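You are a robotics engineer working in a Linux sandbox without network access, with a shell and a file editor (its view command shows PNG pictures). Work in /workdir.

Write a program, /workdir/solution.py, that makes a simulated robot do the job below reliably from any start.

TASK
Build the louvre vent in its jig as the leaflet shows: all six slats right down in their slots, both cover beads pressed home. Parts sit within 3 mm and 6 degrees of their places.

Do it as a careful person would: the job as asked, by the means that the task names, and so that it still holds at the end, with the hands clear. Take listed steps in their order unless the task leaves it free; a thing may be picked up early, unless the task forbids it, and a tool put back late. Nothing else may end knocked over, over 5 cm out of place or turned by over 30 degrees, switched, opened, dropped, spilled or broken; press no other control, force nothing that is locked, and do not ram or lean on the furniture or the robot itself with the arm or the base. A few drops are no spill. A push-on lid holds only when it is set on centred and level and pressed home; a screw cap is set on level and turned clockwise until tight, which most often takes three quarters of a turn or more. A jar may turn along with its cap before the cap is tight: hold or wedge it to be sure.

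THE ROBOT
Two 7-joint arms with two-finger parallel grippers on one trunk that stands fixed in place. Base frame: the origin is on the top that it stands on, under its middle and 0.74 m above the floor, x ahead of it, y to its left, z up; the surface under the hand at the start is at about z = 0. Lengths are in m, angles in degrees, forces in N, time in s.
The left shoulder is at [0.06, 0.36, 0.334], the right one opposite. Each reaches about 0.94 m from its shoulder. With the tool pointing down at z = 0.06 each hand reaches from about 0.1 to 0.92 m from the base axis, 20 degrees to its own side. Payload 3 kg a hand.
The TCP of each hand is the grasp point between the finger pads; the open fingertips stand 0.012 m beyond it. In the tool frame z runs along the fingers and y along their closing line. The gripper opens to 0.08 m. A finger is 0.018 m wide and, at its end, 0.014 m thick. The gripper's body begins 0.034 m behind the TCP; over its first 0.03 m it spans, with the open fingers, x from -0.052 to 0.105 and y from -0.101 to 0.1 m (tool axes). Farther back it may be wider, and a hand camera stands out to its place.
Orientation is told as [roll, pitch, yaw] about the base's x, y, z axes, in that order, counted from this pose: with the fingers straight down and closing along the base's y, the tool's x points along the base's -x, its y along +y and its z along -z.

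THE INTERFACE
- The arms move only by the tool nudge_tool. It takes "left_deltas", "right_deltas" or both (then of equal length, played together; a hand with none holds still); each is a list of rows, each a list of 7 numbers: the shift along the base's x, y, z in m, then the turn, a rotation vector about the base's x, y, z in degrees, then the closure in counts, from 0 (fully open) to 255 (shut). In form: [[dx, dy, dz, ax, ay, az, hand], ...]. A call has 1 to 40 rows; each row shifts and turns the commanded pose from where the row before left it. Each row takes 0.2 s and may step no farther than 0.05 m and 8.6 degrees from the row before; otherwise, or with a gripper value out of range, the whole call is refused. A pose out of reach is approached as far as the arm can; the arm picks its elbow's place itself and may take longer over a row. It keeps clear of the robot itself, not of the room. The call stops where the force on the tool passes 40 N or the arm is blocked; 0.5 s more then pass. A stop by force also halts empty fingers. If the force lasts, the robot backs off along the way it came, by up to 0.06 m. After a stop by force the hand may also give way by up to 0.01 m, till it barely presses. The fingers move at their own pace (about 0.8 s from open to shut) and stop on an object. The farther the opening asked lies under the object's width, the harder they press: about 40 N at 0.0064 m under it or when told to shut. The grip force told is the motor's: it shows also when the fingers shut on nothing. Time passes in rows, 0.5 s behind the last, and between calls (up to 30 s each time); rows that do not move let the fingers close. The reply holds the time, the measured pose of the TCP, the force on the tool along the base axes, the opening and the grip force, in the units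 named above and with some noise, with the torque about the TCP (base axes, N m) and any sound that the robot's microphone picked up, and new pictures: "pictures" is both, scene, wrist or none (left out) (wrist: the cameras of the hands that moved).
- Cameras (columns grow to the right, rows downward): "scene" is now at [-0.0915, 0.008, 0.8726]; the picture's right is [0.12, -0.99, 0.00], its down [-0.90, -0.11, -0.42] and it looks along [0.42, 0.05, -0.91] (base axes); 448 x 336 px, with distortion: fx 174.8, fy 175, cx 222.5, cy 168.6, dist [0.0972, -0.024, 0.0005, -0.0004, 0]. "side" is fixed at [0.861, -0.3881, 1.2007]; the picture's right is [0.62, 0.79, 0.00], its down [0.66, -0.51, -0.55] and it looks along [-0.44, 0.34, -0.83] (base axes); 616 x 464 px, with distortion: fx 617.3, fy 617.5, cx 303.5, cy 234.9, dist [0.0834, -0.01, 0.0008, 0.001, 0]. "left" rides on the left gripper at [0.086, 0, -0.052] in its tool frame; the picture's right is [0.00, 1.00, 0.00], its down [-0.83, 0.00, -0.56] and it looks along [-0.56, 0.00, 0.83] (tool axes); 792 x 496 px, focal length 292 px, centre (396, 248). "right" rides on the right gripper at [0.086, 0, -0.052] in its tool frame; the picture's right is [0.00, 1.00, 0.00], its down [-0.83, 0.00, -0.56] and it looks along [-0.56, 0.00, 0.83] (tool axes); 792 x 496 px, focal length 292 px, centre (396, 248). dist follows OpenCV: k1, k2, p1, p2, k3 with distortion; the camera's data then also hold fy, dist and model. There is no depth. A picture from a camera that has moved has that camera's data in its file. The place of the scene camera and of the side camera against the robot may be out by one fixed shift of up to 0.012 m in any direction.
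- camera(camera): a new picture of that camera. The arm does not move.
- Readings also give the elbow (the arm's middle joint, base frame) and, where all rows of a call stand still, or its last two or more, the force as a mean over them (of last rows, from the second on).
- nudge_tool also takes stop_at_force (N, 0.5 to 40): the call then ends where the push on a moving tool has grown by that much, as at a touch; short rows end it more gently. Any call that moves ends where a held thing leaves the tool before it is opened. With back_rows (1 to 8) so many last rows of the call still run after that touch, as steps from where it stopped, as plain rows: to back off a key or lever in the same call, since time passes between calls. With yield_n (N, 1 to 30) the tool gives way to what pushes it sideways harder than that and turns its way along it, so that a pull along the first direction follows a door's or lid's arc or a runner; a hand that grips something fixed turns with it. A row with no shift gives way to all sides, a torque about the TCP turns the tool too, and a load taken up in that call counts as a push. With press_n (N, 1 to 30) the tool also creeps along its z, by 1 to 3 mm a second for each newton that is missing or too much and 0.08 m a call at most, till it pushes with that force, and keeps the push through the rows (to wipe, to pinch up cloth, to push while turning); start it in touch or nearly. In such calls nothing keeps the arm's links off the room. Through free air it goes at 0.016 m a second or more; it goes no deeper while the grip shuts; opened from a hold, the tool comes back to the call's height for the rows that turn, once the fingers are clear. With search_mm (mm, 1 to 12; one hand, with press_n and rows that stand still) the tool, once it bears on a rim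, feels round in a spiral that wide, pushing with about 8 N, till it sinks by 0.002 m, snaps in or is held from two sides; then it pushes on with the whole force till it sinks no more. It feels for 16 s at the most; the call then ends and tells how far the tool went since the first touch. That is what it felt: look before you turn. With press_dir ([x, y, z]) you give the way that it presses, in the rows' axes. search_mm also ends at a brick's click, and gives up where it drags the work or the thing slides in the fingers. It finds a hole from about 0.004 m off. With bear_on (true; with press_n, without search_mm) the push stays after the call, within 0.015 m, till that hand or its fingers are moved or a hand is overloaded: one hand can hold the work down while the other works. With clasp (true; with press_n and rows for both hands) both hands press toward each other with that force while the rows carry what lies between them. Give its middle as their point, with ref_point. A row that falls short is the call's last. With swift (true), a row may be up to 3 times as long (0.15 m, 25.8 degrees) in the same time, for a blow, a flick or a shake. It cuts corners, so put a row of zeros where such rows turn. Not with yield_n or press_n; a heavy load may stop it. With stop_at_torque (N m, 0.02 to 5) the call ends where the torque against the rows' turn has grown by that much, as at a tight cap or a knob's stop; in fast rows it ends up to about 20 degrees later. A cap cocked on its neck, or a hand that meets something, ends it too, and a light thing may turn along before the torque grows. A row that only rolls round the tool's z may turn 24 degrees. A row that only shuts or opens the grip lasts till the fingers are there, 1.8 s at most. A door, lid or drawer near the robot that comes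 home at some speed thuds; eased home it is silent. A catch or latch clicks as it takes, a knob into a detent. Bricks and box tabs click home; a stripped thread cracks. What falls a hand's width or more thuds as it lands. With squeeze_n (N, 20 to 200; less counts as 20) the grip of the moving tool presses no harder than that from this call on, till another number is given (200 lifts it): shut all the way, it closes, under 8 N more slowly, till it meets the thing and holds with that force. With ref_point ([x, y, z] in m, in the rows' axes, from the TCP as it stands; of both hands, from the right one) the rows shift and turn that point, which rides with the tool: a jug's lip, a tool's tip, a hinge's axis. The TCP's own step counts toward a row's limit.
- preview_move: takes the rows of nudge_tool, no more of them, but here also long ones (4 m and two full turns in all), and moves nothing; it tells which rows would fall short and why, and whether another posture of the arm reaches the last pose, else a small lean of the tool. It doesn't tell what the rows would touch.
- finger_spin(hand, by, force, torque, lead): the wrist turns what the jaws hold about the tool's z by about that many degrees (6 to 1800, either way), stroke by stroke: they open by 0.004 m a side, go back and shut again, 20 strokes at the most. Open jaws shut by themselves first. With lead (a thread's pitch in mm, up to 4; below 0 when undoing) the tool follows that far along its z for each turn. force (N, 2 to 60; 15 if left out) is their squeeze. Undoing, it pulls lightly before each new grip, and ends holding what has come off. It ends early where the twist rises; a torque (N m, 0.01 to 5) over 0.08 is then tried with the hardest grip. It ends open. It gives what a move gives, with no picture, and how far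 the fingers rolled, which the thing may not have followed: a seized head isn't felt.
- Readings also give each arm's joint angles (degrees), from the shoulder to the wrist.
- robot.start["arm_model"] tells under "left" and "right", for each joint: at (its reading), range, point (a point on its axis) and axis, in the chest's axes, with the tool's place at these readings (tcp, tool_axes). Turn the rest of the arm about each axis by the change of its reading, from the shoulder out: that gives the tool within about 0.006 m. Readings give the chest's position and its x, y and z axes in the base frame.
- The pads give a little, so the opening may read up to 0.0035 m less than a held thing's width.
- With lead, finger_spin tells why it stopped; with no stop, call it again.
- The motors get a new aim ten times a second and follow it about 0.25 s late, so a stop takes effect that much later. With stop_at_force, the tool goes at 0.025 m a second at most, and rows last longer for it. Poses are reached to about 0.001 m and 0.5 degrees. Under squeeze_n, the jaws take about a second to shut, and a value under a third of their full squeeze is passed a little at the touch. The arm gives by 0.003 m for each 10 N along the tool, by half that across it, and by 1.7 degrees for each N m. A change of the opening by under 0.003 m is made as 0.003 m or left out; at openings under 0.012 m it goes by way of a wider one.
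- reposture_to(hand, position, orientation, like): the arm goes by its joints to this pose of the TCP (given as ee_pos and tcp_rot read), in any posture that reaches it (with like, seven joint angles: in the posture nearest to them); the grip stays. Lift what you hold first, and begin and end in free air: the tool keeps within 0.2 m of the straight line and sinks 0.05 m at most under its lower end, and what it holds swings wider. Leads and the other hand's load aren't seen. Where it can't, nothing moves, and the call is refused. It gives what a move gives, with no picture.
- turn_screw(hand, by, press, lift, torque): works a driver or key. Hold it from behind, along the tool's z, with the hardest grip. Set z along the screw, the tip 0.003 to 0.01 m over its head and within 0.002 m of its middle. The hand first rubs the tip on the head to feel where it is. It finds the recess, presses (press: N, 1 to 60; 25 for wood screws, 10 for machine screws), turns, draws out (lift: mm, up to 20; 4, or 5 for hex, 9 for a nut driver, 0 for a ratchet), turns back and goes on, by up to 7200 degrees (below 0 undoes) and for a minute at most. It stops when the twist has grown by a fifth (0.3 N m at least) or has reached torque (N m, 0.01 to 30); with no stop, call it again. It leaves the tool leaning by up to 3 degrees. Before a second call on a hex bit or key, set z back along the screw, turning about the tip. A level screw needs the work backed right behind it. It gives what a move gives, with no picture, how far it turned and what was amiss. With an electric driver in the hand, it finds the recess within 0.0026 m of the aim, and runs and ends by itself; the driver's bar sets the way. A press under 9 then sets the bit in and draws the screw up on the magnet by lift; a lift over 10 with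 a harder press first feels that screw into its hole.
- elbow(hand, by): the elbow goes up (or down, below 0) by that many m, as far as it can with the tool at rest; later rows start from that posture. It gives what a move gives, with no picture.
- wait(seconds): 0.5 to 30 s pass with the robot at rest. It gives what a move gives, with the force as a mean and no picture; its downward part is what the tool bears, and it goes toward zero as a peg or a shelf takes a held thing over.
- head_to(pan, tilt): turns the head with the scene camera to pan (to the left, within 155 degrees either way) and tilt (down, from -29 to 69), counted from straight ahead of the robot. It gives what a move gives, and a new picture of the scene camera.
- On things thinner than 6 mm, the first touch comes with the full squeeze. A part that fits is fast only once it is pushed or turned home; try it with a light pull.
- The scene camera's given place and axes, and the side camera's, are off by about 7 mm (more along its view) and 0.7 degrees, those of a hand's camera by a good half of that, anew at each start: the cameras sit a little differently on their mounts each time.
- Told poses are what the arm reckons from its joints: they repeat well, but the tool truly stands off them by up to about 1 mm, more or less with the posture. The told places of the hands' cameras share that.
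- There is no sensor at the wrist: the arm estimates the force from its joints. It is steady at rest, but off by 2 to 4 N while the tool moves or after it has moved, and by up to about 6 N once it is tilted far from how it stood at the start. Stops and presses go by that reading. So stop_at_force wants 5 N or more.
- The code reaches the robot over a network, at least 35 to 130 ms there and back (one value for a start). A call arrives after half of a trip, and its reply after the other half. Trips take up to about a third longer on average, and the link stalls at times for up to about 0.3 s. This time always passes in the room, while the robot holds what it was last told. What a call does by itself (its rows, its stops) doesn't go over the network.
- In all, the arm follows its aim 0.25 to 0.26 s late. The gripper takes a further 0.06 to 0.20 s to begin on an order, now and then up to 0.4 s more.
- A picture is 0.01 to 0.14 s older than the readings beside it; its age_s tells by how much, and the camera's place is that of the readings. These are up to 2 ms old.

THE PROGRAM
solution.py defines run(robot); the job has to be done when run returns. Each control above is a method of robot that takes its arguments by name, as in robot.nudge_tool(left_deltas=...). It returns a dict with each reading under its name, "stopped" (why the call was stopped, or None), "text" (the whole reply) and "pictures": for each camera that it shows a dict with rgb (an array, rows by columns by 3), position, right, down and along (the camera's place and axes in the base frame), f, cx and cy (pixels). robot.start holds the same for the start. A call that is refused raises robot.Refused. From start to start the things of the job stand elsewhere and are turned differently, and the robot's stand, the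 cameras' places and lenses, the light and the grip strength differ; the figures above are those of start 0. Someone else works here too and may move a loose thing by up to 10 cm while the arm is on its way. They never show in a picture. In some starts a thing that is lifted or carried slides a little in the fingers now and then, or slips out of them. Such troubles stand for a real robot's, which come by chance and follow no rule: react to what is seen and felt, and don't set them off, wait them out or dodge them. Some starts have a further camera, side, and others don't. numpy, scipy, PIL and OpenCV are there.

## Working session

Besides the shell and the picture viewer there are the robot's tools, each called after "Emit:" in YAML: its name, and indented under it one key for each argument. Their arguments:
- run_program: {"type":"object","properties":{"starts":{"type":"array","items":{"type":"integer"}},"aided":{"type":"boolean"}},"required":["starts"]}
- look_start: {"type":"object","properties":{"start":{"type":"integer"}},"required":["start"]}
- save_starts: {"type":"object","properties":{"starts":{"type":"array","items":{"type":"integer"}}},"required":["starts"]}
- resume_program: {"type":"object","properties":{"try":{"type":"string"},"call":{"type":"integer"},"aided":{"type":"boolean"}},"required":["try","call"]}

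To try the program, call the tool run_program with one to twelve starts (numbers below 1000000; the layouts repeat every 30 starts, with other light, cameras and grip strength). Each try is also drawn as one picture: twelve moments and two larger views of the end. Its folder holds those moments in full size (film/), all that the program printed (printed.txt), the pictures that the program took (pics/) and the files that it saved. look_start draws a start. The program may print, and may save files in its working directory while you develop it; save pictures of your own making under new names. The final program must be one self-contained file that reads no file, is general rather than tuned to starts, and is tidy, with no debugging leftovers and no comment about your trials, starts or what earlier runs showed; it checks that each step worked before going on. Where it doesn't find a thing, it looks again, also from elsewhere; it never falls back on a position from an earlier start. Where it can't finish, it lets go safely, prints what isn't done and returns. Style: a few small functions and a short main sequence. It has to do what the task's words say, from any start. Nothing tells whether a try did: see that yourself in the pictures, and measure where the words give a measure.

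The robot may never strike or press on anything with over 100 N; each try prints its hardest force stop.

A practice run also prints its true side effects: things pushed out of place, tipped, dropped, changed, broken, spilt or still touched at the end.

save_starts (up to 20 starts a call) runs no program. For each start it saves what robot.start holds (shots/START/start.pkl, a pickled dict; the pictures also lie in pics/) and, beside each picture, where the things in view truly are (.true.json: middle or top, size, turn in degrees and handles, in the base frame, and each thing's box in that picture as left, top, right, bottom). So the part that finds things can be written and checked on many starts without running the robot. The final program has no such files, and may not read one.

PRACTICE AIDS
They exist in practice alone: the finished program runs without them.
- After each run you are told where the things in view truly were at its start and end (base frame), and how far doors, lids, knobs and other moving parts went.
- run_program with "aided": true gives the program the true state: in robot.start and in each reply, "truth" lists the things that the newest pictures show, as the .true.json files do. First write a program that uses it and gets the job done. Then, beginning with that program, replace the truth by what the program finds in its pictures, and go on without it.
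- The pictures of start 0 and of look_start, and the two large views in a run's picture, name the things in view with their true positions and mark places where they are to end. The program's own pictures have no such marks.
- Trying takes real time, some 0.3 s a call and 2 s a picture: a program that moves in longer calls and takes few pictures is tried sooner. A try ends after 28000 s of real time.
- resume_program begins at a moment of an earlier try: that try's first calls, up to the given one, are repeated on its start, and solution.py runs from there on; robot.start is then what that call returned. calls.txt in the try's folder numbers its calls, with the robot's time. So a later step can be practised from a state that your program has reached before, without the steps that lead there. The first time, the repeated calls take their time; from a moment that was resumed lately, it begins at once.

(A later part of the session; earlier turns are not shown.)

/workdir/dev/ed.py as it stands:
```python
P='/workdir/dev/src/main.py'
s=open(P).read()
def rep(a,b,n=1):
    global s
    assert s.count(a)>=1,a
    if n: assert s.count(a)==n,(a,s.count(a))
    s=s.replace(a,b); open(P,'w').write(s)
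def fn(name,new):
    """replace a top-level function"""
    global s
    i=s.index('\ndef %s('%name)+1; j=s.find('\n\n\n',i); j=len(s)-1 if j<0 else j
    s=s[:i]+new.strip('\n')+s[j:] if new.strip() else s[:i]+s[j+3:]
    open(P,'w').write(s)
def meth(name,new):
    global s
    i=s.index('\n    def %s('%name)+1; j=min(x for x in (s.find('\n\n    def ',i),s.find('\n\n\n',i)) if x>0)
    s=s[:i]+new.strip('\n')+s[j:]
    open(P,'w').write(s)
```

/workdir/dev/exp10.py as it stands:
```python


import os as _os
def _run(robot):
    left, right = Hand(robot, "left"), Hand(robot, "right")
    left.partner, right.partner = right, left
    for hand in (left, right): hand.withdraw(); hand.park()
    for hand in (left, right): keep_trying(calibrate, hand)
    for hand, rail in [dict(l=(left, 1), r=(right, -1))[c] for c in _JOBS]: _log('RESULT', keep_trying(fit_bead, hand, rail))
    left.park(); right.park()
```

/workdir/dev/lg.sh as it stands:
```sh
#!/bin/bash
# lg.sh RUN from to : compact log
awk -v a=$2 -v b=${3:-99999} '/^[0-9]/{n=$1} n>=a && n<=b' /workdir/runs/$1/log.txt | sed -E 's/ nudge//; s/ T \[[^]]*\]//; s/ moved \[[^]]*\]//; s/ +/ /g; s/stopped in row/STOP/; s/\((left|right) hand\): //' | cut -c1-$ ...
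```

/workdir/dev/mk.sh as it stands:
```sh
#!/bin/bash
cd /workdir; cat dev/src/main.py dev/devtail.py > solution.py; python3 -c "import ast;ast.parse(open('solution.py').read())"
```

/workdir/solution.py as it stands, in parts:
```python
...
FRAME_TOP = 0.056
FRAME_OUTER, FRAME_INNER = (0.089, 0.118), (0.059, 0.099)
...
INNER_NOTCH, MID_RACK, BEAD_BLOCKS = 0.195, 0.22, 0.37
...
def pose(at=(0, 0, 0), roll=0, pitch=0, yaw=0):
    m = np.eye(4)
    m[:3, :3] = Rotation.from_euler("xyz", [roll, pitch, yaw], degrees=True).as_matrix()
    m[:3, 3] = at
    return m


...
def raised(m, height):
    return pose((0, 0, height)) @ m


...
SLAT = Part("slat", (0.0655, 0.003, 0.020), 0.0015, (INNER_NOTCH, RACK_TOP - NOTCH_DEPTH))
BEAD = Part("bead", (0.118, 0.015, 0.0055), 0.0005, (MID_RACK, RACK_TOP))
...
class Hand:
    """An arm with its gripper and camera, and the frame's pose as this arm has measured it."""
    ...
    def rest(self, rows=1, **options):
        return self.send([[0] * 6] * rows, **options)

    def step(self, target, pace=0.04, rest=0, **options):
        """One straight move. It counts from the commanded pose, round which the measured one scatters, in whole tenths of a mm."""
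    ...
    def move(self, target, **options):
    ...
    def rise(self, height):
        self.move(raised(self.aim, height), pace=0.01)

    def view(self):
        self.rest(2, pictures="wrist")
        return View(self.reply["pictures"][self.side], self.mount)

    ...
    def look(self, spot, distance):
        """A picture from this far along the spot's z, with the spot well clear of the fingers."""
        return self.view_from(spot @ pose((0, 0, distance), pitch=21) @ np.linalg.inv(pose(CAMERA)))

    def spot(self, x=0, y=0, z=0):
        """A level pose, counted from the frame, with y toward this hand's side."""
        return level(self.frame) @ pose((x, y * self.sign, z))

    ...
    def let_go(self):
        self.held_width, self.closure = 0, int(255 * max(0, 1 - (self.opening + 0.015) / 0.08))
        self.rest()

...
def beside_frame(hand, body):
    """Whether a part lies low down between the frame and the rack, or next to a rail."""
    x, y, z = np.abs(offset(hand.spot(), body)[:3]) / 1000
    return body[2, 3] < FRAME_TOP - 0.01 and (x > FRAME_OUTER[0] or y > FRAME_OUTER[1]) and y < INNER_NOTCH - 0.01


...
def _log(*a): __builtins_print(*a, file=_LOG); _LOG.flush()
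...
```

Emit:
resume_program:
  try: "026_start153"
  call: 143
  aided: true

```text
start 153: the program crashed; ended at 377 s after 28 calls; force stops 0; side effects: none; picture: runs/027_start153/film.png
truly, at the start (base frame, m): louvre slat middle [0.36, 0.265, 0.043], turned -90.0 degrees; louvre slat middle [0.36, 0.315, 0.043], turned -90.0 degrees; louvre slat middle [0.36, 0.365, 0.043], turned -90.0 degrees; louvre slat middle [0.36, -0.125, 0.043], turned -90.0 degrees; louvre slat middle [0.36, -0.175, 0.043], turned -90.0 degrees; louvre slat middle [0.36, -0.225, 0.043], turned -90.0 degrees; cover bead middle [0.36, -0.3, 0.033], turned 0.0 degrees; cover bead middle [0.36, 0.44, 0.033], turned 0.0 degrees; louvre vent leaflet middle [0.643, 0.039, 0.133], turned -91.0 degrees; louvre frame middle [0.36, 0.07, 0.038], turned -90.0 degrees; louvre vent kit board middle [0.36, 0.07, 0.018], turned -90.0 degrees
truly, at the end (base frame, m): louvre slat middle [0.36, 0.144, 0.039], turned -90.0 degrees; louvre slat middle [0.36, 0.115, 0.039], turned -90.0 degrees; louvre slat middle [0.36, 0.086, 0.039], turned -90.0 degrees; louvre slat middle [0.36, 0.057, 0.039], turned -90.0 degrees; louvre slat middle [0.36, 0.028, 0.039], turned -90.0 degrees; louvre slat middle [0.36, -0.001, 0.039], turned -90.0 degrees; cover bead middle [0.36, -0.3, 0.033], turned 0.0 degrees; cover bead middle [0.361, 0.401, 0.036], turned 0.0 degrees; blue buffing cloth middle [0.351, 0.605, 0.018], its own corners [[0.242, 0.576, 0.001], [0.35, 0.602, 0.001], [0.471, 0.672, 0.001], [0.374, 0.541, 0.001]], 26% lying open; louvre frame middle [0.36, 0.071, 0.038], turned -90.0 degrees; louvre vent kit board middle [0.36, 0.07, 0.018], turned -90.0 degrees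; louvre vent leaflet middle [0.643, 0.039, 0.133], turned -91.0 degrees
Traceback (most recent call last):
  File "solution.py", line 837, in run
    try: _run(_Rob(robot))
         ~~~~^^^^^^^^^^^^^
  File "solution.py", line 848, in _run
    for hand, rail in [dict(l=(left, 1), r=(right, -1))[c] for c in _JOBS]: _log('RESULT', keep_trying(fit_bead, hand, rail))
                                                                                           ~~~~~~~~~~~^^^^^^^^^^^^^^^^^^^^^^
  File "solution.py", line 754, in keep_trying
    if attempt(step, hand, *args):
       ~~~~~~~^^^^^^^^^^^^^^^^^^^
  File "solution.py", line 742, in attempt
    step(hand, *args)
    ~~~~^^^^^^^^^^^^^
  File "solution.py", line 732, in fit_bead
    bead = find_bead(hand, rail)
  File "solution.py", line 687, in find_bead
    put_in_rack(hand, BEAD, bead)
    ~~~~~~~~~~~^^^^^^^^^^^^^^^^^^
  File "solution.py", line 646, in put_in_rack
    way, quarters = way_out(hand, part, body), round(roll_of(body) / 90)
                    ~~~~~~~^^^^^^^^^^^^^^^^^^
  File "solution.py", line 601, in way_out
    walls = [(hand.spot(), FRAME_OUTER)] * beside_frame(hand, body) + [(hand.spot(0, BEAD_BLOCKS), BEAD.half[:2])] * (part is SLAT)
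            ~~~~~~~~~~~~~~~~~~~~~~~~~~~~~^~~~~~~~~~~~~~~~~~~~~~~~~~
TypeError: can't multiply sequence by non-int of type 'numpy.bool'
```

```bash
cd /workdir/dev; python3 - <<'EOF'
from ed import *
rep('''    walls = [(hand.spot(), FRAME_OUTER)] * beside_frame(hand, body) + [(hand.spot(0, BEAD_BLOCKS), BEAD.half[:2])] * (part is SLAT)
''','''    walls = [(hand.spot(), FRAME_OUTER)] if beside_frame(hand, body) else []
    walls += [(hand.spot(0, BEAD_BLOCKS), BEAD.half[:2])] if part is SLAT else []
''')
EOF
cat > mk10.sh <<'E'
#!/bin/bash
cd /workdir/dev; ./mk.sh; cat exp10.py >> ../solution.py; echo "_JOBS='$1'" >> ../solution.py
E
chmod +x mk10.sh; ./mk10.sh l
```

```text
(no output)
```

Emit:
resume_program:
  try: "026_start153"
  call: 143
  aided: true

```text
start 153: the program ran to its end; ended at 1693 s after 208 calls; force stops 0; side effects: none; picture: runs/028_start153/film.png
truly, at the start (base frame, m): louvre slat middle [0.36, 0.265, 0.043], turned -90.0 degrees; louvre slat middle [0.36, 0.315, 0.043], turned -90.0 degrees; louvre slat middle [0.36, 0.365, 0.043], turned -90.0 degrees; louvre slat middle [0.36, -0.125, 0.043], turned -90.0 degrees; louvre slat middle [0.36, -0.175, 0.043], turned -90.0 degrees; louvre slat middle [0.36, -0.225, 0.043], turned -90.0 degrees; cover bead middle [0.36, -0.3, 0.033], turned 0.0 degrees; cover bead middle [0.36, 0.44, 0.033], turned 0.0 degrees; louvre vent leaflet middle [0.643, 0.039, 0.133], turned -91.0 degrees; louvre frame middle [0.36, 0.07, 0.038], turned -90.0 degrees; louvre vent kit board middle [0.36, 0.07, 0.018], turned -90.0 degrees
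truly, at the end (base frame, m): louvre slat middle [0.36, 0.144, 0.039], turned -90.0 degrees; louvre slat middle [0.36, 0.115, 0.039], turned -90.0 degrees; louvre slat middle [0.36, 0.086, 0.039], turned -90.0 degrees; louvre slat middle [0.36, 0.057, 0.039], turned -90.0 degrees; louvre slat middle [0.36, 0.028, 0.039], turned -90.0 degrees; louvre slat middle [0.36, -0.001, 0.039], turned -90.0 degrees; cover bead middle [0.36, -0.3, 0.033], turned 0.0 degrees; cover bead middle [0.378, -0.405, 0.009], turned -8.0 degrees; blue buffing cloth middle [0.351, 0.605, 0.018], its own corners [[0.242, 0.576, 0.001], [0.35, 0.602, 0.001], [0.471, 0.672, 0.001], [0.374, 0.541, 0.001]], 26% lying open
c32 fit_bead: the part has slipped
c93 fit_bead: the right hand does not reach its aim
c102 fit_bead: the part has slipped
c136 fit_bead: no bead is to be had
c170 fit_bead: no bead is to be had
c201 fit_bead: no bead is to be had
```

```bash
cd /workdir/dev; W=175 ./lg.sh 028_start153 20 110 | grep -v "fit \|search" ; cat multi.py | head -30
```

```text
20 r t332 n14 g0 pictu [421.8 12.3 162.8] [29.6, 18.5, 10.5] F [0.4, 0.4, 2.0] op79.8 [ 11 14 27 131 41 45 0] 
21 r t334 n3 g0 [421. 12.5 269.8] [29.4, 18.4, 10.4] F [-0.5, -0.2, 0.2] op79.8 [ 9 2 27 128 40 59 7] 
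22 r t337 n12 g0 [ 419.7 -440.3 339.7] [0.3, 16.8, 0.1] F [-1.7, 0.6, 0.7] op79.8 [-14 -21 3 138 -2 80 -11] 
23 l t339 n4 g0 pictu [422.5 450.3 278.3] [0.1, 20.9, -0.1] F [-2.8, -1.3, -1.3] op79.5 [ -8 -14 -4 140 -5 75 -9] 
24 l t341 n6 g0 pictu [422.1 291. 278.9] [0.0, 21.1, 0.1] F [-1.5, 1.2, -1.1] op79.5 [ 2 -15 7 140 5 75 6] 
25 l t342 n4 g0 pictu [421.6 371.4 278.3] [0.0, 21.1, 0.1] F [-0.8, -1.4, -1.2] op79.5 [ -3 -16 1 141 0 75 -2] 
 survey [23, 24, 25] [[358.0, 401.0, 36.0]]
26 l t374 n6 g0 pictu [423.1 482.9 229.4] [0.0, 21.1, 0.1] F [-1.8, -2.4, 0.4] op79.5 [-10 -8 -6 142 -7 67 -12] 
27 l t376 n7 g0 pictu [423.8 322.3 229.5] [0.0, 21.1, 0.0] F [-1.3, 1.2, -1.5] op79.5 [ 1 -10 4 144 3 67 3] 
28 l t378 n5 g0 pictu [423.6 402.5 229.4] [0.0, 21.1, 0.5] F [-0.4, -1.4, -0.2] op79.5 [ -4 -10 -1 144 -2 67 -4] 
 survey [26, 27, 28] [[358.0, 400.0, 40.0]]
 LOOSE bead (array([ 2., 331., -24.]), array([-147., -0., 0.]))
29 l t399 n7 g95 [468. 402.6 74.1] [0.0, 10.2, 0.5] F [-1.5, -0.9, -0.1] op50.7 [ -4 12 -1 147 -1 31 -4] 
30 l t402 n11 g95 stop_ [468.1 402.5 33.9] [0.0, 10.2, 0.5] F [0.1, -0.8, -0.1] op50.7 [ -4 20 -1 146 -1 25 -4] 
31 l t404 n1 g255 [468.1 402.5 34.3] [-0.3, 9.8, 0.1] F [0.2, -3.0, -0.4] op30.6 [ -5 20 -1 146 -1 24 -5] 
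32 l t405 n7 g255 [467.5 402.8 74.4] [-0.3, 9.8, 0.0] F [0.6, 0.6, -1.5] op0.0 [ -5 12 -1 148 -1 30 -5] STOP 5 the held thing left the tool; the commanded pose is now the meas
## fit_bead: the part has slipped
33 r t406 n2 g0 [ 419.7 -439.9 359.3] [0.1, 16.7, 0.1] F [-0.8, -0.6, 1.2] op79.8 [-14 -22 3 135 -2 83 -11] 
34 r t407 n1 g0 [ 419.7 -439.9 359.5] [0.1, 16.8, 0.1] F [-1.4, -0.8, 1.1] op79.8 [-14 -22 3 135 -2 83 -11] 
35 r t408 n1 g0 [ 420. -440. 339.7] [0.1, 16.8, 0.1] F [-1.5, -1.7, 2.9] op79.8 [-14 -21 3 138 -2 80 -11] 
36 l t410 n6 g255 [467.3 402.6 125.8] [-0.3, 9.8, 0.0] F [-0.8, -1.4, -2.2] op0.0 [ -5 4 -1 148 -1 38 -5] 
37 l t412 n7 g255 pictu [421.6 450.5 279.3] [-0.1, 20.8, 0.2] F [0.9, -0.3, -0.6] op0.0 [ -8 -14 -4 140 -5 75 -9] 
38 l t414 n6 g255 pictu [422.6 290.6 278.7] [-0.1, 21.2, 0.1] F [-0.5, 0.7, -0.6] op0.0 [ 2 -15 7 140 5 75 6] 
39 l t415 n5 g255 pictu [422. 370.7 278.8] [-0.1, 21.2, 0.1] F [-1.1, -2.0, -0.2] op0.0 [ -3 -16 1 141 0 76 -2] 
 survey [37, 38, 39] [[388.0, 399.0, 32.0]]
40 l t447 n4 g255 pictu [422.1 290.6 278.8] [-0.1, 21.2, 0.1] F [-1.2, 0.4, 0.1] op0.0 [ 2 -15 7 140 5 75 6] 
41 l t448 n6 g255 pictu [422.1 130.1 278.5] [0.0, 20.8, 0.1] F [-1.0, -0.8, 1.3] op0.0 [ 11 -6 17 132 12 74 22] 
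42 l t450 n5 g255 pictu [422.6 211. 278.1] [0.0, 20.8, 0.1] F [-1.1, -1.4, -0.8] op0.0 [ 7 -12 12 137 9 74 14] 
 survey [40, 41, 42] [[288.0, 85.0, 56.0], [404.0, 87.0, 40.0], [324.0, 89.0, 36.0], [365.0, 112.0, 52.0]]
43 l t482 n5 g255 pictu [421.8 110.9 278.5] [0.0, 20.8, 0.1] F [-1.1, 0.1, 0.4] op0.0 [ 12 -5 18 130 12 73 24] 
44 l t484 n7 g255 pictu [422.2 -48.4 278.2] [0.0, 20.8, 0.1] F [-1.2, 1.2, 0.5] op0.0 [ 20 12 25 111 10 73 41] 
45 l t485 n4 g255 pictu [422.5 30.4 278.8] [0.1, 21.1, 0.2] F [-2.1, -3.5, -1.1] op0.0 [ 16 3 22 121 12 73 33] 
 survey [43, 44, 45] [[287.0, 67.0, 56.0], [435.0, 67.0, 56.0], [325.0, 51.0, 48.0], [399.0, 49.0, 48.0]]
46 l t518 n12 g255 pictu [502.3 421.4 278.4] [0.1, 21.1, 0.0] F [-2.9, -0.7, -1.4] op0.0 [ -6 -1 -1 126 -3 77 -6] 
47 l t520 n7 g255 pictu [502.2 260.9 278.9] [0.2, 21.1, 0.0] F [-1.7, 2.7, -0.3] op0.0 [ 3 0 8 125 4 77 9] 
48 l t522 n4 g255 pictu [502.2 340.8 278.6] [0.1, 21.1, -0.1] F [-2.3, -3.7, -0.4] op0.0 [ -1 -2 3 126 1 77 2] 
 survey [46, 47, 48] [[392.0, 397.0, 36.0]]
49 l t554 n6 g255 pictu [452.2 479.5 228.8] [0.1, 21.0, 0.5] F [-0.7, -1.9, -2.7] op0.0 [ -9 -4 -5 137 -6 68 -11] 
50 l t556 n7 g255 pictu [454.9 318.8 228.6] [0.1, 21.0, 0.5] F [-0.8, 0.8, 1.1] op0.0 [ 0 -5 5 139 2 68 4] 
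51 l t558 n5 g255 pictu [454. 399.7 228.7] [-0.1, 21.0, 0.9] F [-1.2, -2.9, -1.0] op0.0 [ -5 -6 -1 139 -2 68 -3] 
 survey [49, 50, 51] [[394.0, 399.0, 32.0]]
 LOOSE bead (array([ 32., 329., -28.]), array([-170., -0., 1.]))
52 l t579 n7 g95 [498.9 401. 74.4] [0.0, 10.2, 0.5] F [-1.4, -1.8, 0.3] op50.7 [ -5 16 -1 141 -1 33 -4] 
53 l t582 n10 g95 stop_ [498.8 400.7 34.6] [0.0, 10.2, 0.5] F [1.2, -2.3, 1.4] op50.7 [ -5 22 -1 140 -1 28 -3] 
54 l t584 n1 g255 [498.8 400.7 34.6] [0.0, 10.2, 0.9] F [1.2, -1.6, 1.1] op30.6 [ -5 22 -1 140 -1 28 -3] 
55 l t586 n7 g255 [498.5 400.9 99.7] [0.0, 10.0, 0.9] F [-0.1, -0.7, -1.1] op30.6 [ -4 12 -1 142 -1 36 -3] 
56 l t589 n11 g255 [480.6 3.9 174.3] [-45.3, 7.2, -7.0] F [-0.4, 0.1, 1.6] op30.6 [ 5 15 28 131 65 41 -27] 
57 r t592 n9 g0 [ 380.9 -112.1 281.9] [44.9, 0.1, 0.0] F [1.4, -1.2, 1.6] op79.8 [ 17 -27 10 159 68 48 -23] 
58 r t593 n5 g156 [380.1 -41.8 211.5] [45.0, 0.0, 0.1] F [1.7, -1.1, 2.6] op31.2 [ 24 -9 16 153 87 35 -35] 
59 r t596 n13 g156 stop_ [380.4 -6.5 176.8] [45.0, 0.0, 0.0] F [1.5, 0.0, 1.9] op31.2 [ 26 1 18 148 96 30 -43] 
60 r t598 n1 g255 [380.4 -6.7 177.2] [45.3, 0.0, 0.0] F [0.4, 0.3, 3.5] op10.5 [ 26 0 18 148 96 31 -43] 
61 l t599 n1 g109 [481. 4.7 174.6] [-45.4, 6.9, -7.1] F [0.8, -0.2, 0.0] op45.3 [ 5 15 28 131 66 41 -27] 
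62 l t601 n6 g109 [498.2 74.3 244.4] [-45.4, 6.9, -7.0] F [-0.4, 0.1, -1.3] op45.3 [ -1 3 23 133 59 54 -23] 
63 l t601 n1 g109 [498.3 74.8 270. ] [-45.4, 6.9, -7.0] F [0.8, 0.2, 0.6] op45.3 [ -1 0 23 133 58 57 -21] 
64 l t604 n10 g109 [420.4 440. 340. ] [-0.4, 17.0, -0.1] F [-0.7, -1.4, -0.2] op45.3 [-22 -22 10 137 0 80 -13] 
65 r t606 n8 g255 [365.9 289.1 123.8] [-0.1, 0.0, -0.2] F [1.3, -2.0, 2.2] op10.5 [70 44 -6 85 6 52 62] 
66 r t608 n5 g255 [365.9 289.7 78.2] [0.0, 0.0, -0.2] F [1.4, -0.5, 2.2] op10.5 [69 48 -6 84 6 48 62] 
67 r t611 n11 g255 stop_ [366.7 290.6 61.8] [0.0, 0.1, 0.4] F [-0.7, -0.3, 3.4] op10.5 [69 50 -5 83 6 47 61] STOP 11 TOUCH
68 r t612 n1 g173 [366.1 289.8 61.5] [0.0, 0.1, 0.4] F [1.2, -1.5, 2.0] op25.5 [69 50 -5 83 6 47 61] 
69 r t614 n7 g173 [366.1 289.8 126.7] [0.0, 0.1, 0.4] F [-0.1, -1.1, 1.2] op25.5 [69 44 -6 85 5 52 62] 
70 r t616 n4 g173 [365.4 288.9 243.2] [0.0, 0.1, 0.4] F [1.1, -0.9, 2.0] op25.5 [69 35 -6 81 4 64 62] right hand out of reach, approached as far as the arm can: row 4 (row 4: 
71 r t620 n19 g173 [ 419.7 -440.4 339.5] [0.1, 16.8, -0.2] F [-3.1, -1.1, 2.6] op25.5 [ 35 -29 -41 137 -18 84 6] 
72 l t622 n4 g109 pictu [421.3 450.3 278.3] [-0.3, 21.1, 0.0] F [-1.4, -0.3, 1.5] op45.3 [-23 -14 10 140 -2 75 -12] 
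73 l t623 n6 g109 pictu [421.7 290.4 278.5] [-0.3, 21.1, 0.0] F [-1.8, -0.4, -1.1] op45.3 [-12 -16 21 140 8 76 3] 
74 l t625 n5 g109 pictu [422.5 371. 278.6] [-0.3, 21.1, 0.0] F [-1.4, -2.3, -1.2] op45.3 [-17 -16 15 141 3 75 -5] 
75 l t627 n3 g109 pictu [422.3 369.6 247.4] [0.1, 21.1, 0.6] F [-0.1, 1.2, -1.0] op45.3 [-16 -13 15 144 3 70 -3] 
76 l t629 n6 g109 pictu [423.1 209.5 247.2] [0.1, 21.1, 0.6] F [-2.5, 0.7, 0.9] op45.3 [ -6 -9 25 139 11 70 13] 
77 l t630 n5 g109 pictu [422.5 289.7 247.2] [-0.1, 21.1, 0.1] F [-1.5, -2.7, -0.3] op45.3 [-10 -13 19 143 8 70 4] 
 LOOSE bead (array([ 0., 219., -7.]), array([91., -0., 0.]))
78 l t632 n6 g156 [466.8 290.5 107.5] [-0.1, 10.1, 0.1] F [-1.7, -3.6, -0.1] op31.2 [-10 8 19 147 -2 36 10] 
79 l t635 n11 g156 stop_ [467.3 290.6 66.7] [-0.1, 10.1, 0.1] F [-1.0, -3.3, 1.0] op31.2 [-13 15 20 146 -8 30 14] 
80 l t637 n1 g255 [467.3 290.6 66.8] [-0.1, 10.0, 0.1] F [-1.2, -3.1, 1.3] op10.2 [-13 15 20 146 -8 30 14] 
81 l t639 n7 g255 [466.9 291. 132. ] [-0.1, 9.9, 0.1] F [-0.9, -0.4, -0.8] op10.2 [-14 4 23 147 0 39 9] 
82 l t641 n8 g255 [480.7 13.2 183.2] [-45.3, 6.9, -7.0] F [0.1, 1.8, -2.3] op10.2 [ -9 15 41 132 61 39 -25] 
83 r t643 n9 g173 [ 381.1 -108.1 278. ] [44.9, 0.0, -0.2] F [2.6, 0.3, 2.5] op25.5 [ 75 -38 -48 164 30 23 3] 
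84 r t645 n5 g95 [380.9 -37.6 207.2] [44.9, 0.0, -0.2] F [2.8, -0.1, 2.9] op50.4 [117 -35 -77 158 46 3 -11] 
85 r t648 n13 g95 stop_ [380.5 -2. 172.5] [44.9, 0.0, -0.2] F [0.1, -0.2, 3.1] op50.4 [136 -41 -92 154 46 -7 -14] 
86 r t650 n1 g255 [380.4 -2. 172.5] [44.9, 0.0, -0.2] F [0.1, 0.2, 3.5] op29.4 [136 -41 -92 154 46 -7 -14] 
87 l t651 n1 g174 [480.6 13.2 182.3] [-45.4, 6.9, -7.1] F [0.8, 1.6, -1.3] op25.2 [-10 16 41 132 61 39 -25] 
88 l t652 n6 g174 [497.6 82.6 252.1] [-45.4, 6.9, -7.0] F [1.5, 1.0, 0.7] op25.2 [-16 2 37 134 58 55 -23] 
89 l t653 n1 g174 [497.7 82.7 269.5] [-45.3, 6.9, -7.0] F [1.1, 1.8, -2.2] op25.2 [-16 0 37 133 58 57 -21] 
90 l t656 n10 g174 [419.8 439.7 340.3] [-0.1, 17.1, 0.3] F [-0.9, -2.5, -1.0] op25.2 [-37 -23 24 137 4 81 -17] 
91 r t660 n8 g255 [372.8 169.3 134.3] [18.5, 0.0, 0.0] F [1.0, 0.5, 2.9] op29.4 [164 -91 -93 118 -96 69 102] right hand out of reach, approached as far as the arm can: row 5 (
92 r t661 n4 g255 [372.4 170.8 134.4] [18.5, -0.1, 0.0] F [1.1, -0.5, 3.4] op29.4 [ 164 -98 -90 118 -101 76 101] right hand out of reach, approached as far as the arm can: row
93 r t662 n4 g255 [372.3 170.8 134.3] [18.5, 0.0, 0.0] F [1.1, -0.5, 3.4] op29.4 [ 164 -98 -90 118 -101 76 101] right hand out of reach, approached as far as the arm can: row 
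## fit_bead: the right hand does not reach its aim
94 r t663 n2 g255 [373.3 170.1 154.4] [18.2, 0.1, -0.4] F [1.7, -1.3, 1.2] op29.4 [164 -91 -91 118 -95 72 102] 
95 r t664 n4 g255 [373.4 170. 154. ] [18.2, 0.0, -0.4] F [1.3, -1.3, 1.2] op29.4 [164 -92 -91 118 -95 72 102] right hand out of reach, approached as far as the arm can: row 1 
96 r t665 n4 g255 [373.4 170. 154. ] [18.2, 0.0, -0.4] F [1.3, -1.3, 1.1] op29.4 [164 -92 -91 118 -95 72 102] right hand out of reach, approached as far as the arm can: row 1 
97 r t665 n4 g255 [373.4 170. 154. ] [18.2, 0.0, -0.4] F [1.3, -1.3, 1.2] op29.4 [164 -92 -91 118 -95 72 102] right hand out of reach, approached as far as the arm can: row 1 
98 r t667 n3 g255 [373. 169.5 271.3] [18.2, 0.1, -0.4] F [1.0, -0.6, 1.4] op29.4 [164 -79 -82 116 -80 74 101] 
99 r t671 n16 g255 [ 420.1 -440.7 340.2] [0.0, 17.1, 0.2] F [-1.1, -0.2, 0.2] op29.4 [ 82 -81 -61 131 -52 118 43] 
100 r repos t673 n1 g0 hand,posit,orien,like [ 390.7 -433.4 421.3] [0.0, 17.4, -0.1] F [-1.7, 0.9, 2.7] op0.0 [ 27 -34 -30 131 -15 97 4] stopped the held thing left the tool; 
101 l t674 n3 g174 [419.7 439.7 360.4] [0.1, 17.1, 0.3] F [-1.7, 0.6, -2.4] op25.2 [-37 -24 23 135 4 84 -18] 
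102 r t675 n1 g255 [ 390.6 -433.7 421.9] [0.0, 17.4, -0.1] F [-1.4, 1.0, 3.0] op0.0 [ 27 -34 -30 131 -15 97 5] 
## fit_bead: the part has slipped
103 r t676 n3 g255 [ 390.4 -433.4 442.2] [0.0, 17.3, -0.1] F [0.1, -1.8, 0.2] op0.0 [ 27 -33 -29 128 -14 100 4] 
104 r t677 n1 g255 [ 390.5 -433.4 442.3] [0.0, 17.4, -0.1] F [0.0, -1.8, 0.1] op0.0 [ 27 -33 -29 128 -14 100 4] 
105 r t678 n3 g255 [ 419.7 -440.8 340.3] [0.1, 17.2, -0.1] F [-0.1, -1.2, 2.3] op0.0 [ 28 -26 -35 137 -15 83 2] 
106 l t680 n3 g174 [419.7 440. 380.2] [0.1, 17.2, 0.3] F [-2.2, 0.0, -2.4] op25.2 [-36 -25 22 133 4 87 -18] 
107 l t681 n5 g174 pictu [421.5 450.2 278.5] [0.1, 21.0, 0.3] F [-2.1, 0.3, -0.7] op25.2 [-36 -16 24 140 1 75 -15] 
108 l t683 n6 g174 pictu [422.3 290.4 278.5] [0.1, 21.0, 0.4] F [-1.3, -0.3, -0.6] op25.2 [-27 -18 35 140 12 76 0] 
109 l t685 n5 g174 pictu [422.4 370.8 278.6] [0.1, 21.0, 0.4] F [-0.8, -2.7, -3.0] op25.2 [-31 -18 28 141 7 76 -8] 
 survey [107, 108, 109] []
110 l t716 n5 g174 pictu [422.1 290.8 278.4] [0.1, 21.0, 0.4] F [-1.4, 0.7, -0.8] op25.2 [-28 -18 35 140 12 76 0] 
"""multi.py ncols scale x0 x1 y0 y1 RUN:call ... ; the first picture at or after the call"""
from tv import *
n=int(sys.argv[1]); sc=float(sys.argv[2]); x0,x1,y0,y1=map(int,sys.argv[3:7]); ims=[]
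for a in sys.argv[7:]:
    r,s,c=a.split(':'); cp=callpics('%s_start%s'%(r,s)); c=min(k for k in cp if k>=int(c))
    im=cv2.resize(load(cp[c])['rgb'][y0:y1,x0:x1],None,fx=sc,fy=sc,interpolation=cv2.INTER_AREA if sc<1 else cv2.INTER_CUBIC); cv2.putText(im,'%s:%d'%(s,c),(5,20),0,0.6,(255,255,0),2); ims.append(im)
while len(ims)%n: ims.append(ims[0]*0)
save('/workdir/dev/t.png',np.vstack([np.hstack(ims[i:i+n]) for i in range(0,len(ims),n)]))
```

View /workdir/runs/028_start153/film.png

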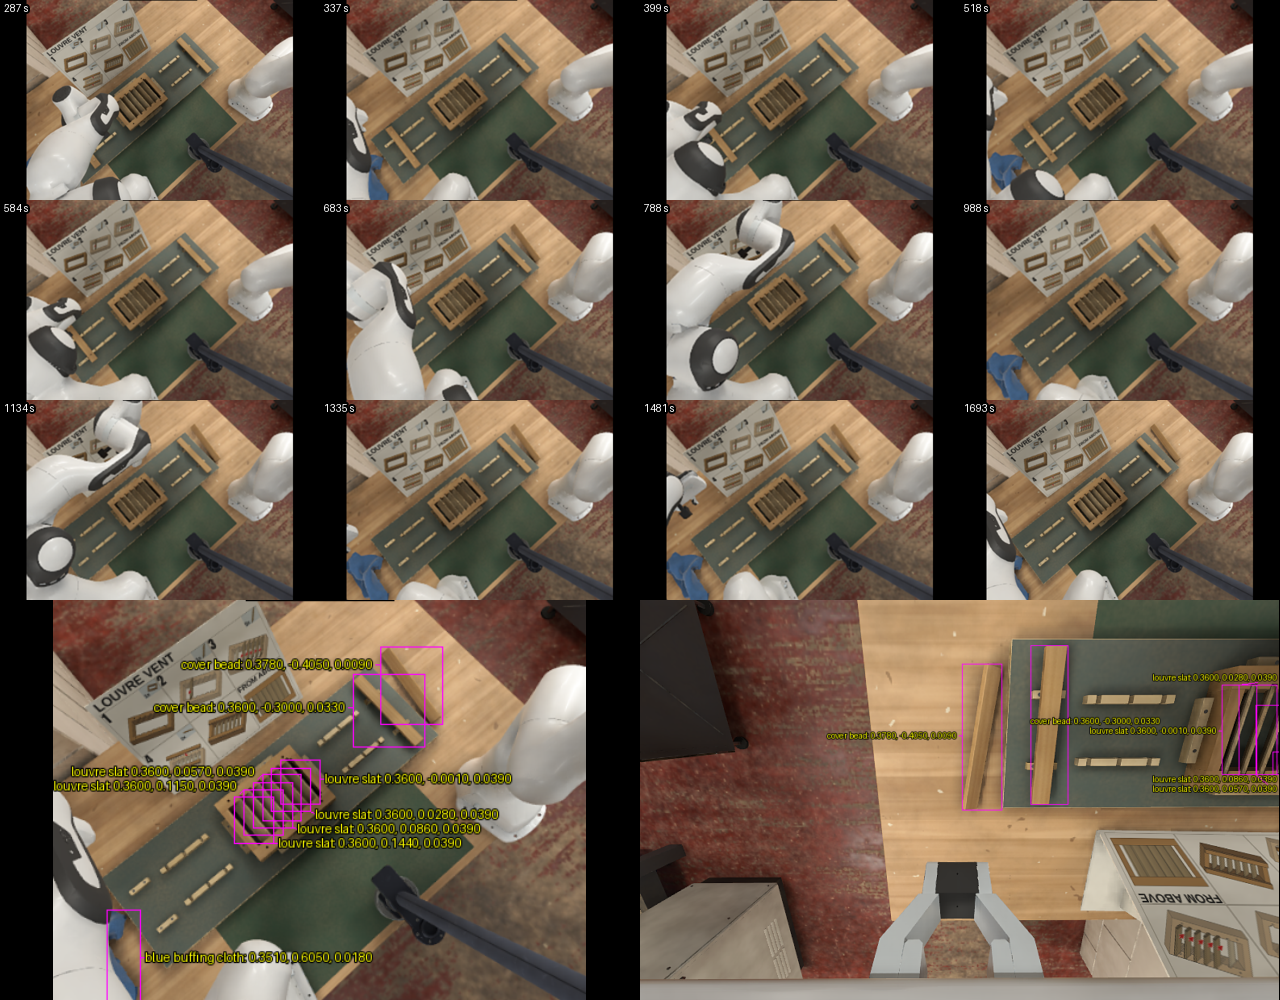

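```bash
cd /workdir/dev; cat > exp11.py <<'E'


def _bead(hand):
    hand.view()
    return max((t for t in _T[0] if t['name'] == 'cover bead'), key=lambda t: t['centre'][1])
def _run(robot):
    h = Hand(robot, "left"); h.frame = pose((0.36, 0.07, FRAME_TOP))
    for along, tips, lift in _VARIANTS:
        h.look(pose((0.37, 0.4, 0.03)), 0.25); t = _bead(h); _log('BEAD', t)
        x, y, _ = t['centre']; x += along
        h.closure = 95
        target = pose((x, y, 0.02 + tips + 0.0134), pitch=10)
        h.move(raised(target, 0.04), rest=2); h.step(target, pace=0.004, stop_at_force=10)
        h.closure = 255; h.rest(); h.rest(5)
        if lift:
            h.rise(0.03)
            for k in range(3):
                h.move(pose((0, -0.1, 0)) @ h.aim); h.move(pose((0, 0.1, 0)) @ h.aim); h.rest(10)
            h.step(target, pace=0.004, stop_at_force=6)
        h.let_go(); h.rise(0.06)
    h.look(pose((0.37, 0.4, 0.03)), 0.25); _log('BEAD', _bead(h))
E
./mk.sh; cat exp11.py >> ../solution.py; echo "_VARIANTS=[(0,0.0005,1),(0.106,0.0005,1),(0.106,0.010,0)]" >> ../solution.py
```

```text
(no output)
```

Emit:
resume_program:
  try: "026_start179"
  call: 147
  aided: true

```text
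start 179: the program ran to its end; ended at 361 s after 48 calls; force stops 0; side effects: none; picture: runs/029_start179/film.png
truly, at the start (base frame, m): louvre slat middle [0.36, 0.265, 0.043], turned -90.0 degrees; louvre slat middle [0.36, 0.315, 0.043], turned -90.0 degrees; louvre slat middle [0.36, 0.365, 0.043], turned -90.0 degrees; louvre slat middle [0.36, -0.125, 0.043], turned -90.0 degrees; louvre slat middle [0.36, -0.175, 0.043], turned -90.0 degrees; louvre slat middle [0.36, -0.225, 0.043], turned -90.0 degrees; cover bead middle [0.36, -0.3, 0.033], turned 0.0 degrees; cover bead middle [0.36, 0.44, 0.033], turned 0.0 degrees; louvre vent leaflet middle [0.642, 0.096, 0.133], turned -91.0 degrees; louvre frame middle [0.36, 0.07, 0.038], turned -90.0 degrees; louvre vent kit board middle [0.36, 0.07, 0.018], turned -90.0 degrees; blue buffing cloth middle [0.351, 0.605, 0.018], its own corners [[0.242, 0.576, 0.001], [0.35, 0.602, 0.001], [0.471, 0.672, 0.001], [0.374, 0.541, 0.001]], 26% lying open
truly, at the end (base frame, m): louvre slat middle [0.361, 0.145, 0.039], turned -90.0 degrees; louvre slat middle [0.36, 0.116, 0.039], turned -90.0 degrees; louvre slat middle [0.36, 0.087, 0.039], turned -90.0 degrees; louvre slat middle [0.36, 0.058, 0.039], turned -90.0 degrees; louvre slat middle [0.36, 0.029, 0.039], turned -90.0 degrees; louvre slat middle [0.36, 0.0, 0.039], turned -90.0 degrees; cover bead middle [0.36, -0.3, 0.033], turned 0.0 degrees; cover bead middle [0.38, 0.397, 0.03], turned 0.0 degrees; blue buffing cloth middle [0.351, 0.605, 0.018], its own corners [[0.242, 0.576, 0.001], [0.35, 0.602, 0.001], [0.471, 0.672, 0.001], [0.374, 0.541, 0.001]], 26% lying open; louvre frame middle [0.36, 0.071, 0.038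], turned -90.0 degrees; louvre vent leaflet middle [0.642, 0.096, 0.133], turned -91.0 degrees; louvre vent kit board middle [0.36, 0.07, 0.018], turned -90.0 degrees
```

```bash
cd /workdir/dev; r=$(ls ../runs | tail -1); W=150 ./lg.sh $r 0 | sed -E 's/\[[- 0-9]*\]//; s/ F \[[^]]*\]//'
```

```text
1 l t282 n5 g0 pictu [431.8 399.7 200.2] [0.1, 20.9, 0.3] op79.9  
2 l t283 n2 g0 pictu [431.7 399.7 200. ] [0.1, 20.9, 0.4] op79.9  
BEAD {'name': 'cover bead', 'centre': [0.379, 0.408, 0.029], 'size': [0.236, 0.03, 0.02], 'yaw': 0.0, 'tilt': 34, 'foot_top_z': [0.013, 0.046]}
3 l t285 n6 g95 [378.9 408. 73.9] [0.0, 9.9, -0.1] op50.0  
4 l t288 n11 g95 stop_ [378.8 408.2 33.7] [0.0, 10.0, 0.0] op50.0  
5 l t289 n1 g255 [378.9 407.8 35.6] [-0.1, 10.0, -0.1] op28.8  
6 l t290 n5 g255 [378.9 407.9 35.1] [0.0, 9.9, -0.1] op11.2  
7 l t292 n3 g255 [378.5 407.8 63.7] [0.0, 10.0, 0.0] op11.2  
8 l t293 n3 g255 [378.6 307.6 64.1] [0.3, 9.9, 0.1] op11.2  
9 l t294 n3 g255 [378.2 408.3 63.5] [0.4, 9.9, 0.1] op11.2  
10 l t296 n10 g255 [378.4 407.9 63.5] [0.4, 9.9, 0.1] op11.2  
11 l t298 n3 g255 [378.8 307.5 63.6] [0.3, 9.9, 0.1] op11.2  
12 l t299 n3 g255 [379. 408.2 64. ] [0.3, 9.9, 0.1] op11.2  
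13 l t301 n10 g255 [378.9 408.1 63.8] [0.4, 9.9, 0.1] op11.2  
14 l t303 n3 g255 [378.9 307. 63.8] [0.3, 9.9, 0.1] op11.2  
15 l t304 n3 g255 [379. 408.1 63.3] [0.3, 9.9, 0.1] op11.2  
16 l t306 n10 g255 [379. 407.6 63.3] [0.4, 9.9, 0.1] op11.2  
17 l t309 n8 g255 stop_ [378.5 407.8 34.9] [-0.1, 10.0, 0.0] op11.2  STOP 8 TOUCH
18 l t310 n1 g171 [378.5 407.8 34.9] [-0.1, 10.0, 0.0] op25.9  
19 l t312 n7 g171 [378.6 407.8 94.5] [-0.1, 9.9, 0.0] op25.9  
20 l t313 n5 g171 pictu [432.2 400.4 200.6] [0.3, 20.8, 0.2] op25.9  
21 l t314 n2 g171 pictu [432.1 400.4 200.5] [0.3, 20.9, 0.2] op25.9  
BEAD {'name': 'cover bead', 'centre': [0.379, 0.412, 0.035], 'size': [0.236, 0.03, 0.02], 'yaw': 0.0, 'tilt': 90, 'foot_top_z': [0.02, 0.05]}
22 l t316 n6 g95 [484.9 412.3 74. ] [-0.2, 10.2, 0.1] op50.0  
23 l t319 n11 g95 stop_ [485.5 412.6 34. ] [-0.1, 10.2, 0.1] op50.0  
24 l t320 n1 g255 [485.5 411.6 33.8] [-0.2, 10.2, 0.5] op11.2  
25 l t322 n5 g255 [485.5 411.5 33.8] [-0.2, 10.2, 0.6] op11.2  
26 l t323 n4 g255 [484.8 412.4 64.5] [-0.2, 10.1, 0.2] op11.2  
27 l t324 n3 g255 [484.7 311.6 63.8] [0.1, 9.9, -0.1] op11.2  
28 l t326 n3 g255 [485.1 412. 63.7] [0.1, 10.0, -0.1] op11.2  
29 l t329 n10 g255 [485.1 411.9 63.7] [0.1, 10.0, -0.1] op11.2  
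30 l t331 n3 g255 [484.9 313.2 63.8] [0.0, 10.0, -0.2] op11.2  
31 l t332 n3 g255 [485.7 412.2 64.4] [0.1, 10.0, -0.2] op11.2  
32 l t335 n10 g255 [485.7 411.9 64.1] [0.1, 10.0, -0.2] op11.2  
33 l t337 n3 g255 [485.3 312.3 63.5] [0.0, 10.0, -0.1] op11.2  
34 l t338 n3 g255 [485.3 412.9 64.3] [0.0, 9.9, 0.2] op11.2  
35 l t341 n10 g255 [485.4 412.9 64.1] [0.0, 9.9, 0.2] op11.2  
36 l t343 n8 g255 stop_ [485.5 412.7 46.1] [0.0, 10.1, 0.3] op11.2  STOP 7 TOUCH
37 l t344 n1 g171 [485.4 412.7 45.8] [0.0, 10.2, 0.3] op25.9  
38 l t346 n7 g171 [485.3 412.1 106.1] [0.0, 10.0, 0.2] op25.9  
39 l t347 n5 g171 pictu [430.8 400.1 200.4] [-0.1, 20.9, -0.3] op25.9  
40 l t348 n2 g171 pictu [430.8 400.1 200.3] [-0.1, 20.9, -0.3] op25.9  
BEAD {'name': 'cover bead', 'centre': [0.38, 0.397, 0.03], 'size': [0.236, 0.03, 0.02], 'yaw': 0.0, 'tilt': 180, 'foot_top_z': [0.02, 0.04]}
41 l t350 n6 g95 [485.9 396.6 82.9] [0.0, 10.0, -0.1] op50.0  
42 l t353 n10 g95 stop_ [486.2 396.8 43.3] [0.0, 10.0, -0.1] op50.0  
43 l t354 n1 g255 [486.1 396.9 43.3] [0.0, 10.0, -0.1] op28.8  
44 l t355 n5 g255 [486.1 396.9 43.3] [0.0, 10.0, -0.1] op28.8  
45 l t356 n1 g115 [486.1 396.9 43.3] [0.0, 10.0, -0.1] op43.9  
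46 l t358 n7 g115 [486. 396.8 102.9] [-0.1, 9.9, 0.0] op43.9  
47 l t360 n5 g115 pictu [431.7 400. 200.4] [0.1, 20.9, 0.0] op43.9  
48 l t361 n2 g115 pictu [431.7 399.9 200.4] [0.1, 20.9, 0.0] op43.9  
BEAD {'name': 'cover bead', 'centre': [0.38, 0.397, 0.03], 'size': [0.236, 0.03, 0.02], 'yaw': 0.0, 'tilt': 180, 'foot_top_z': [0.02, 0.04]}
```

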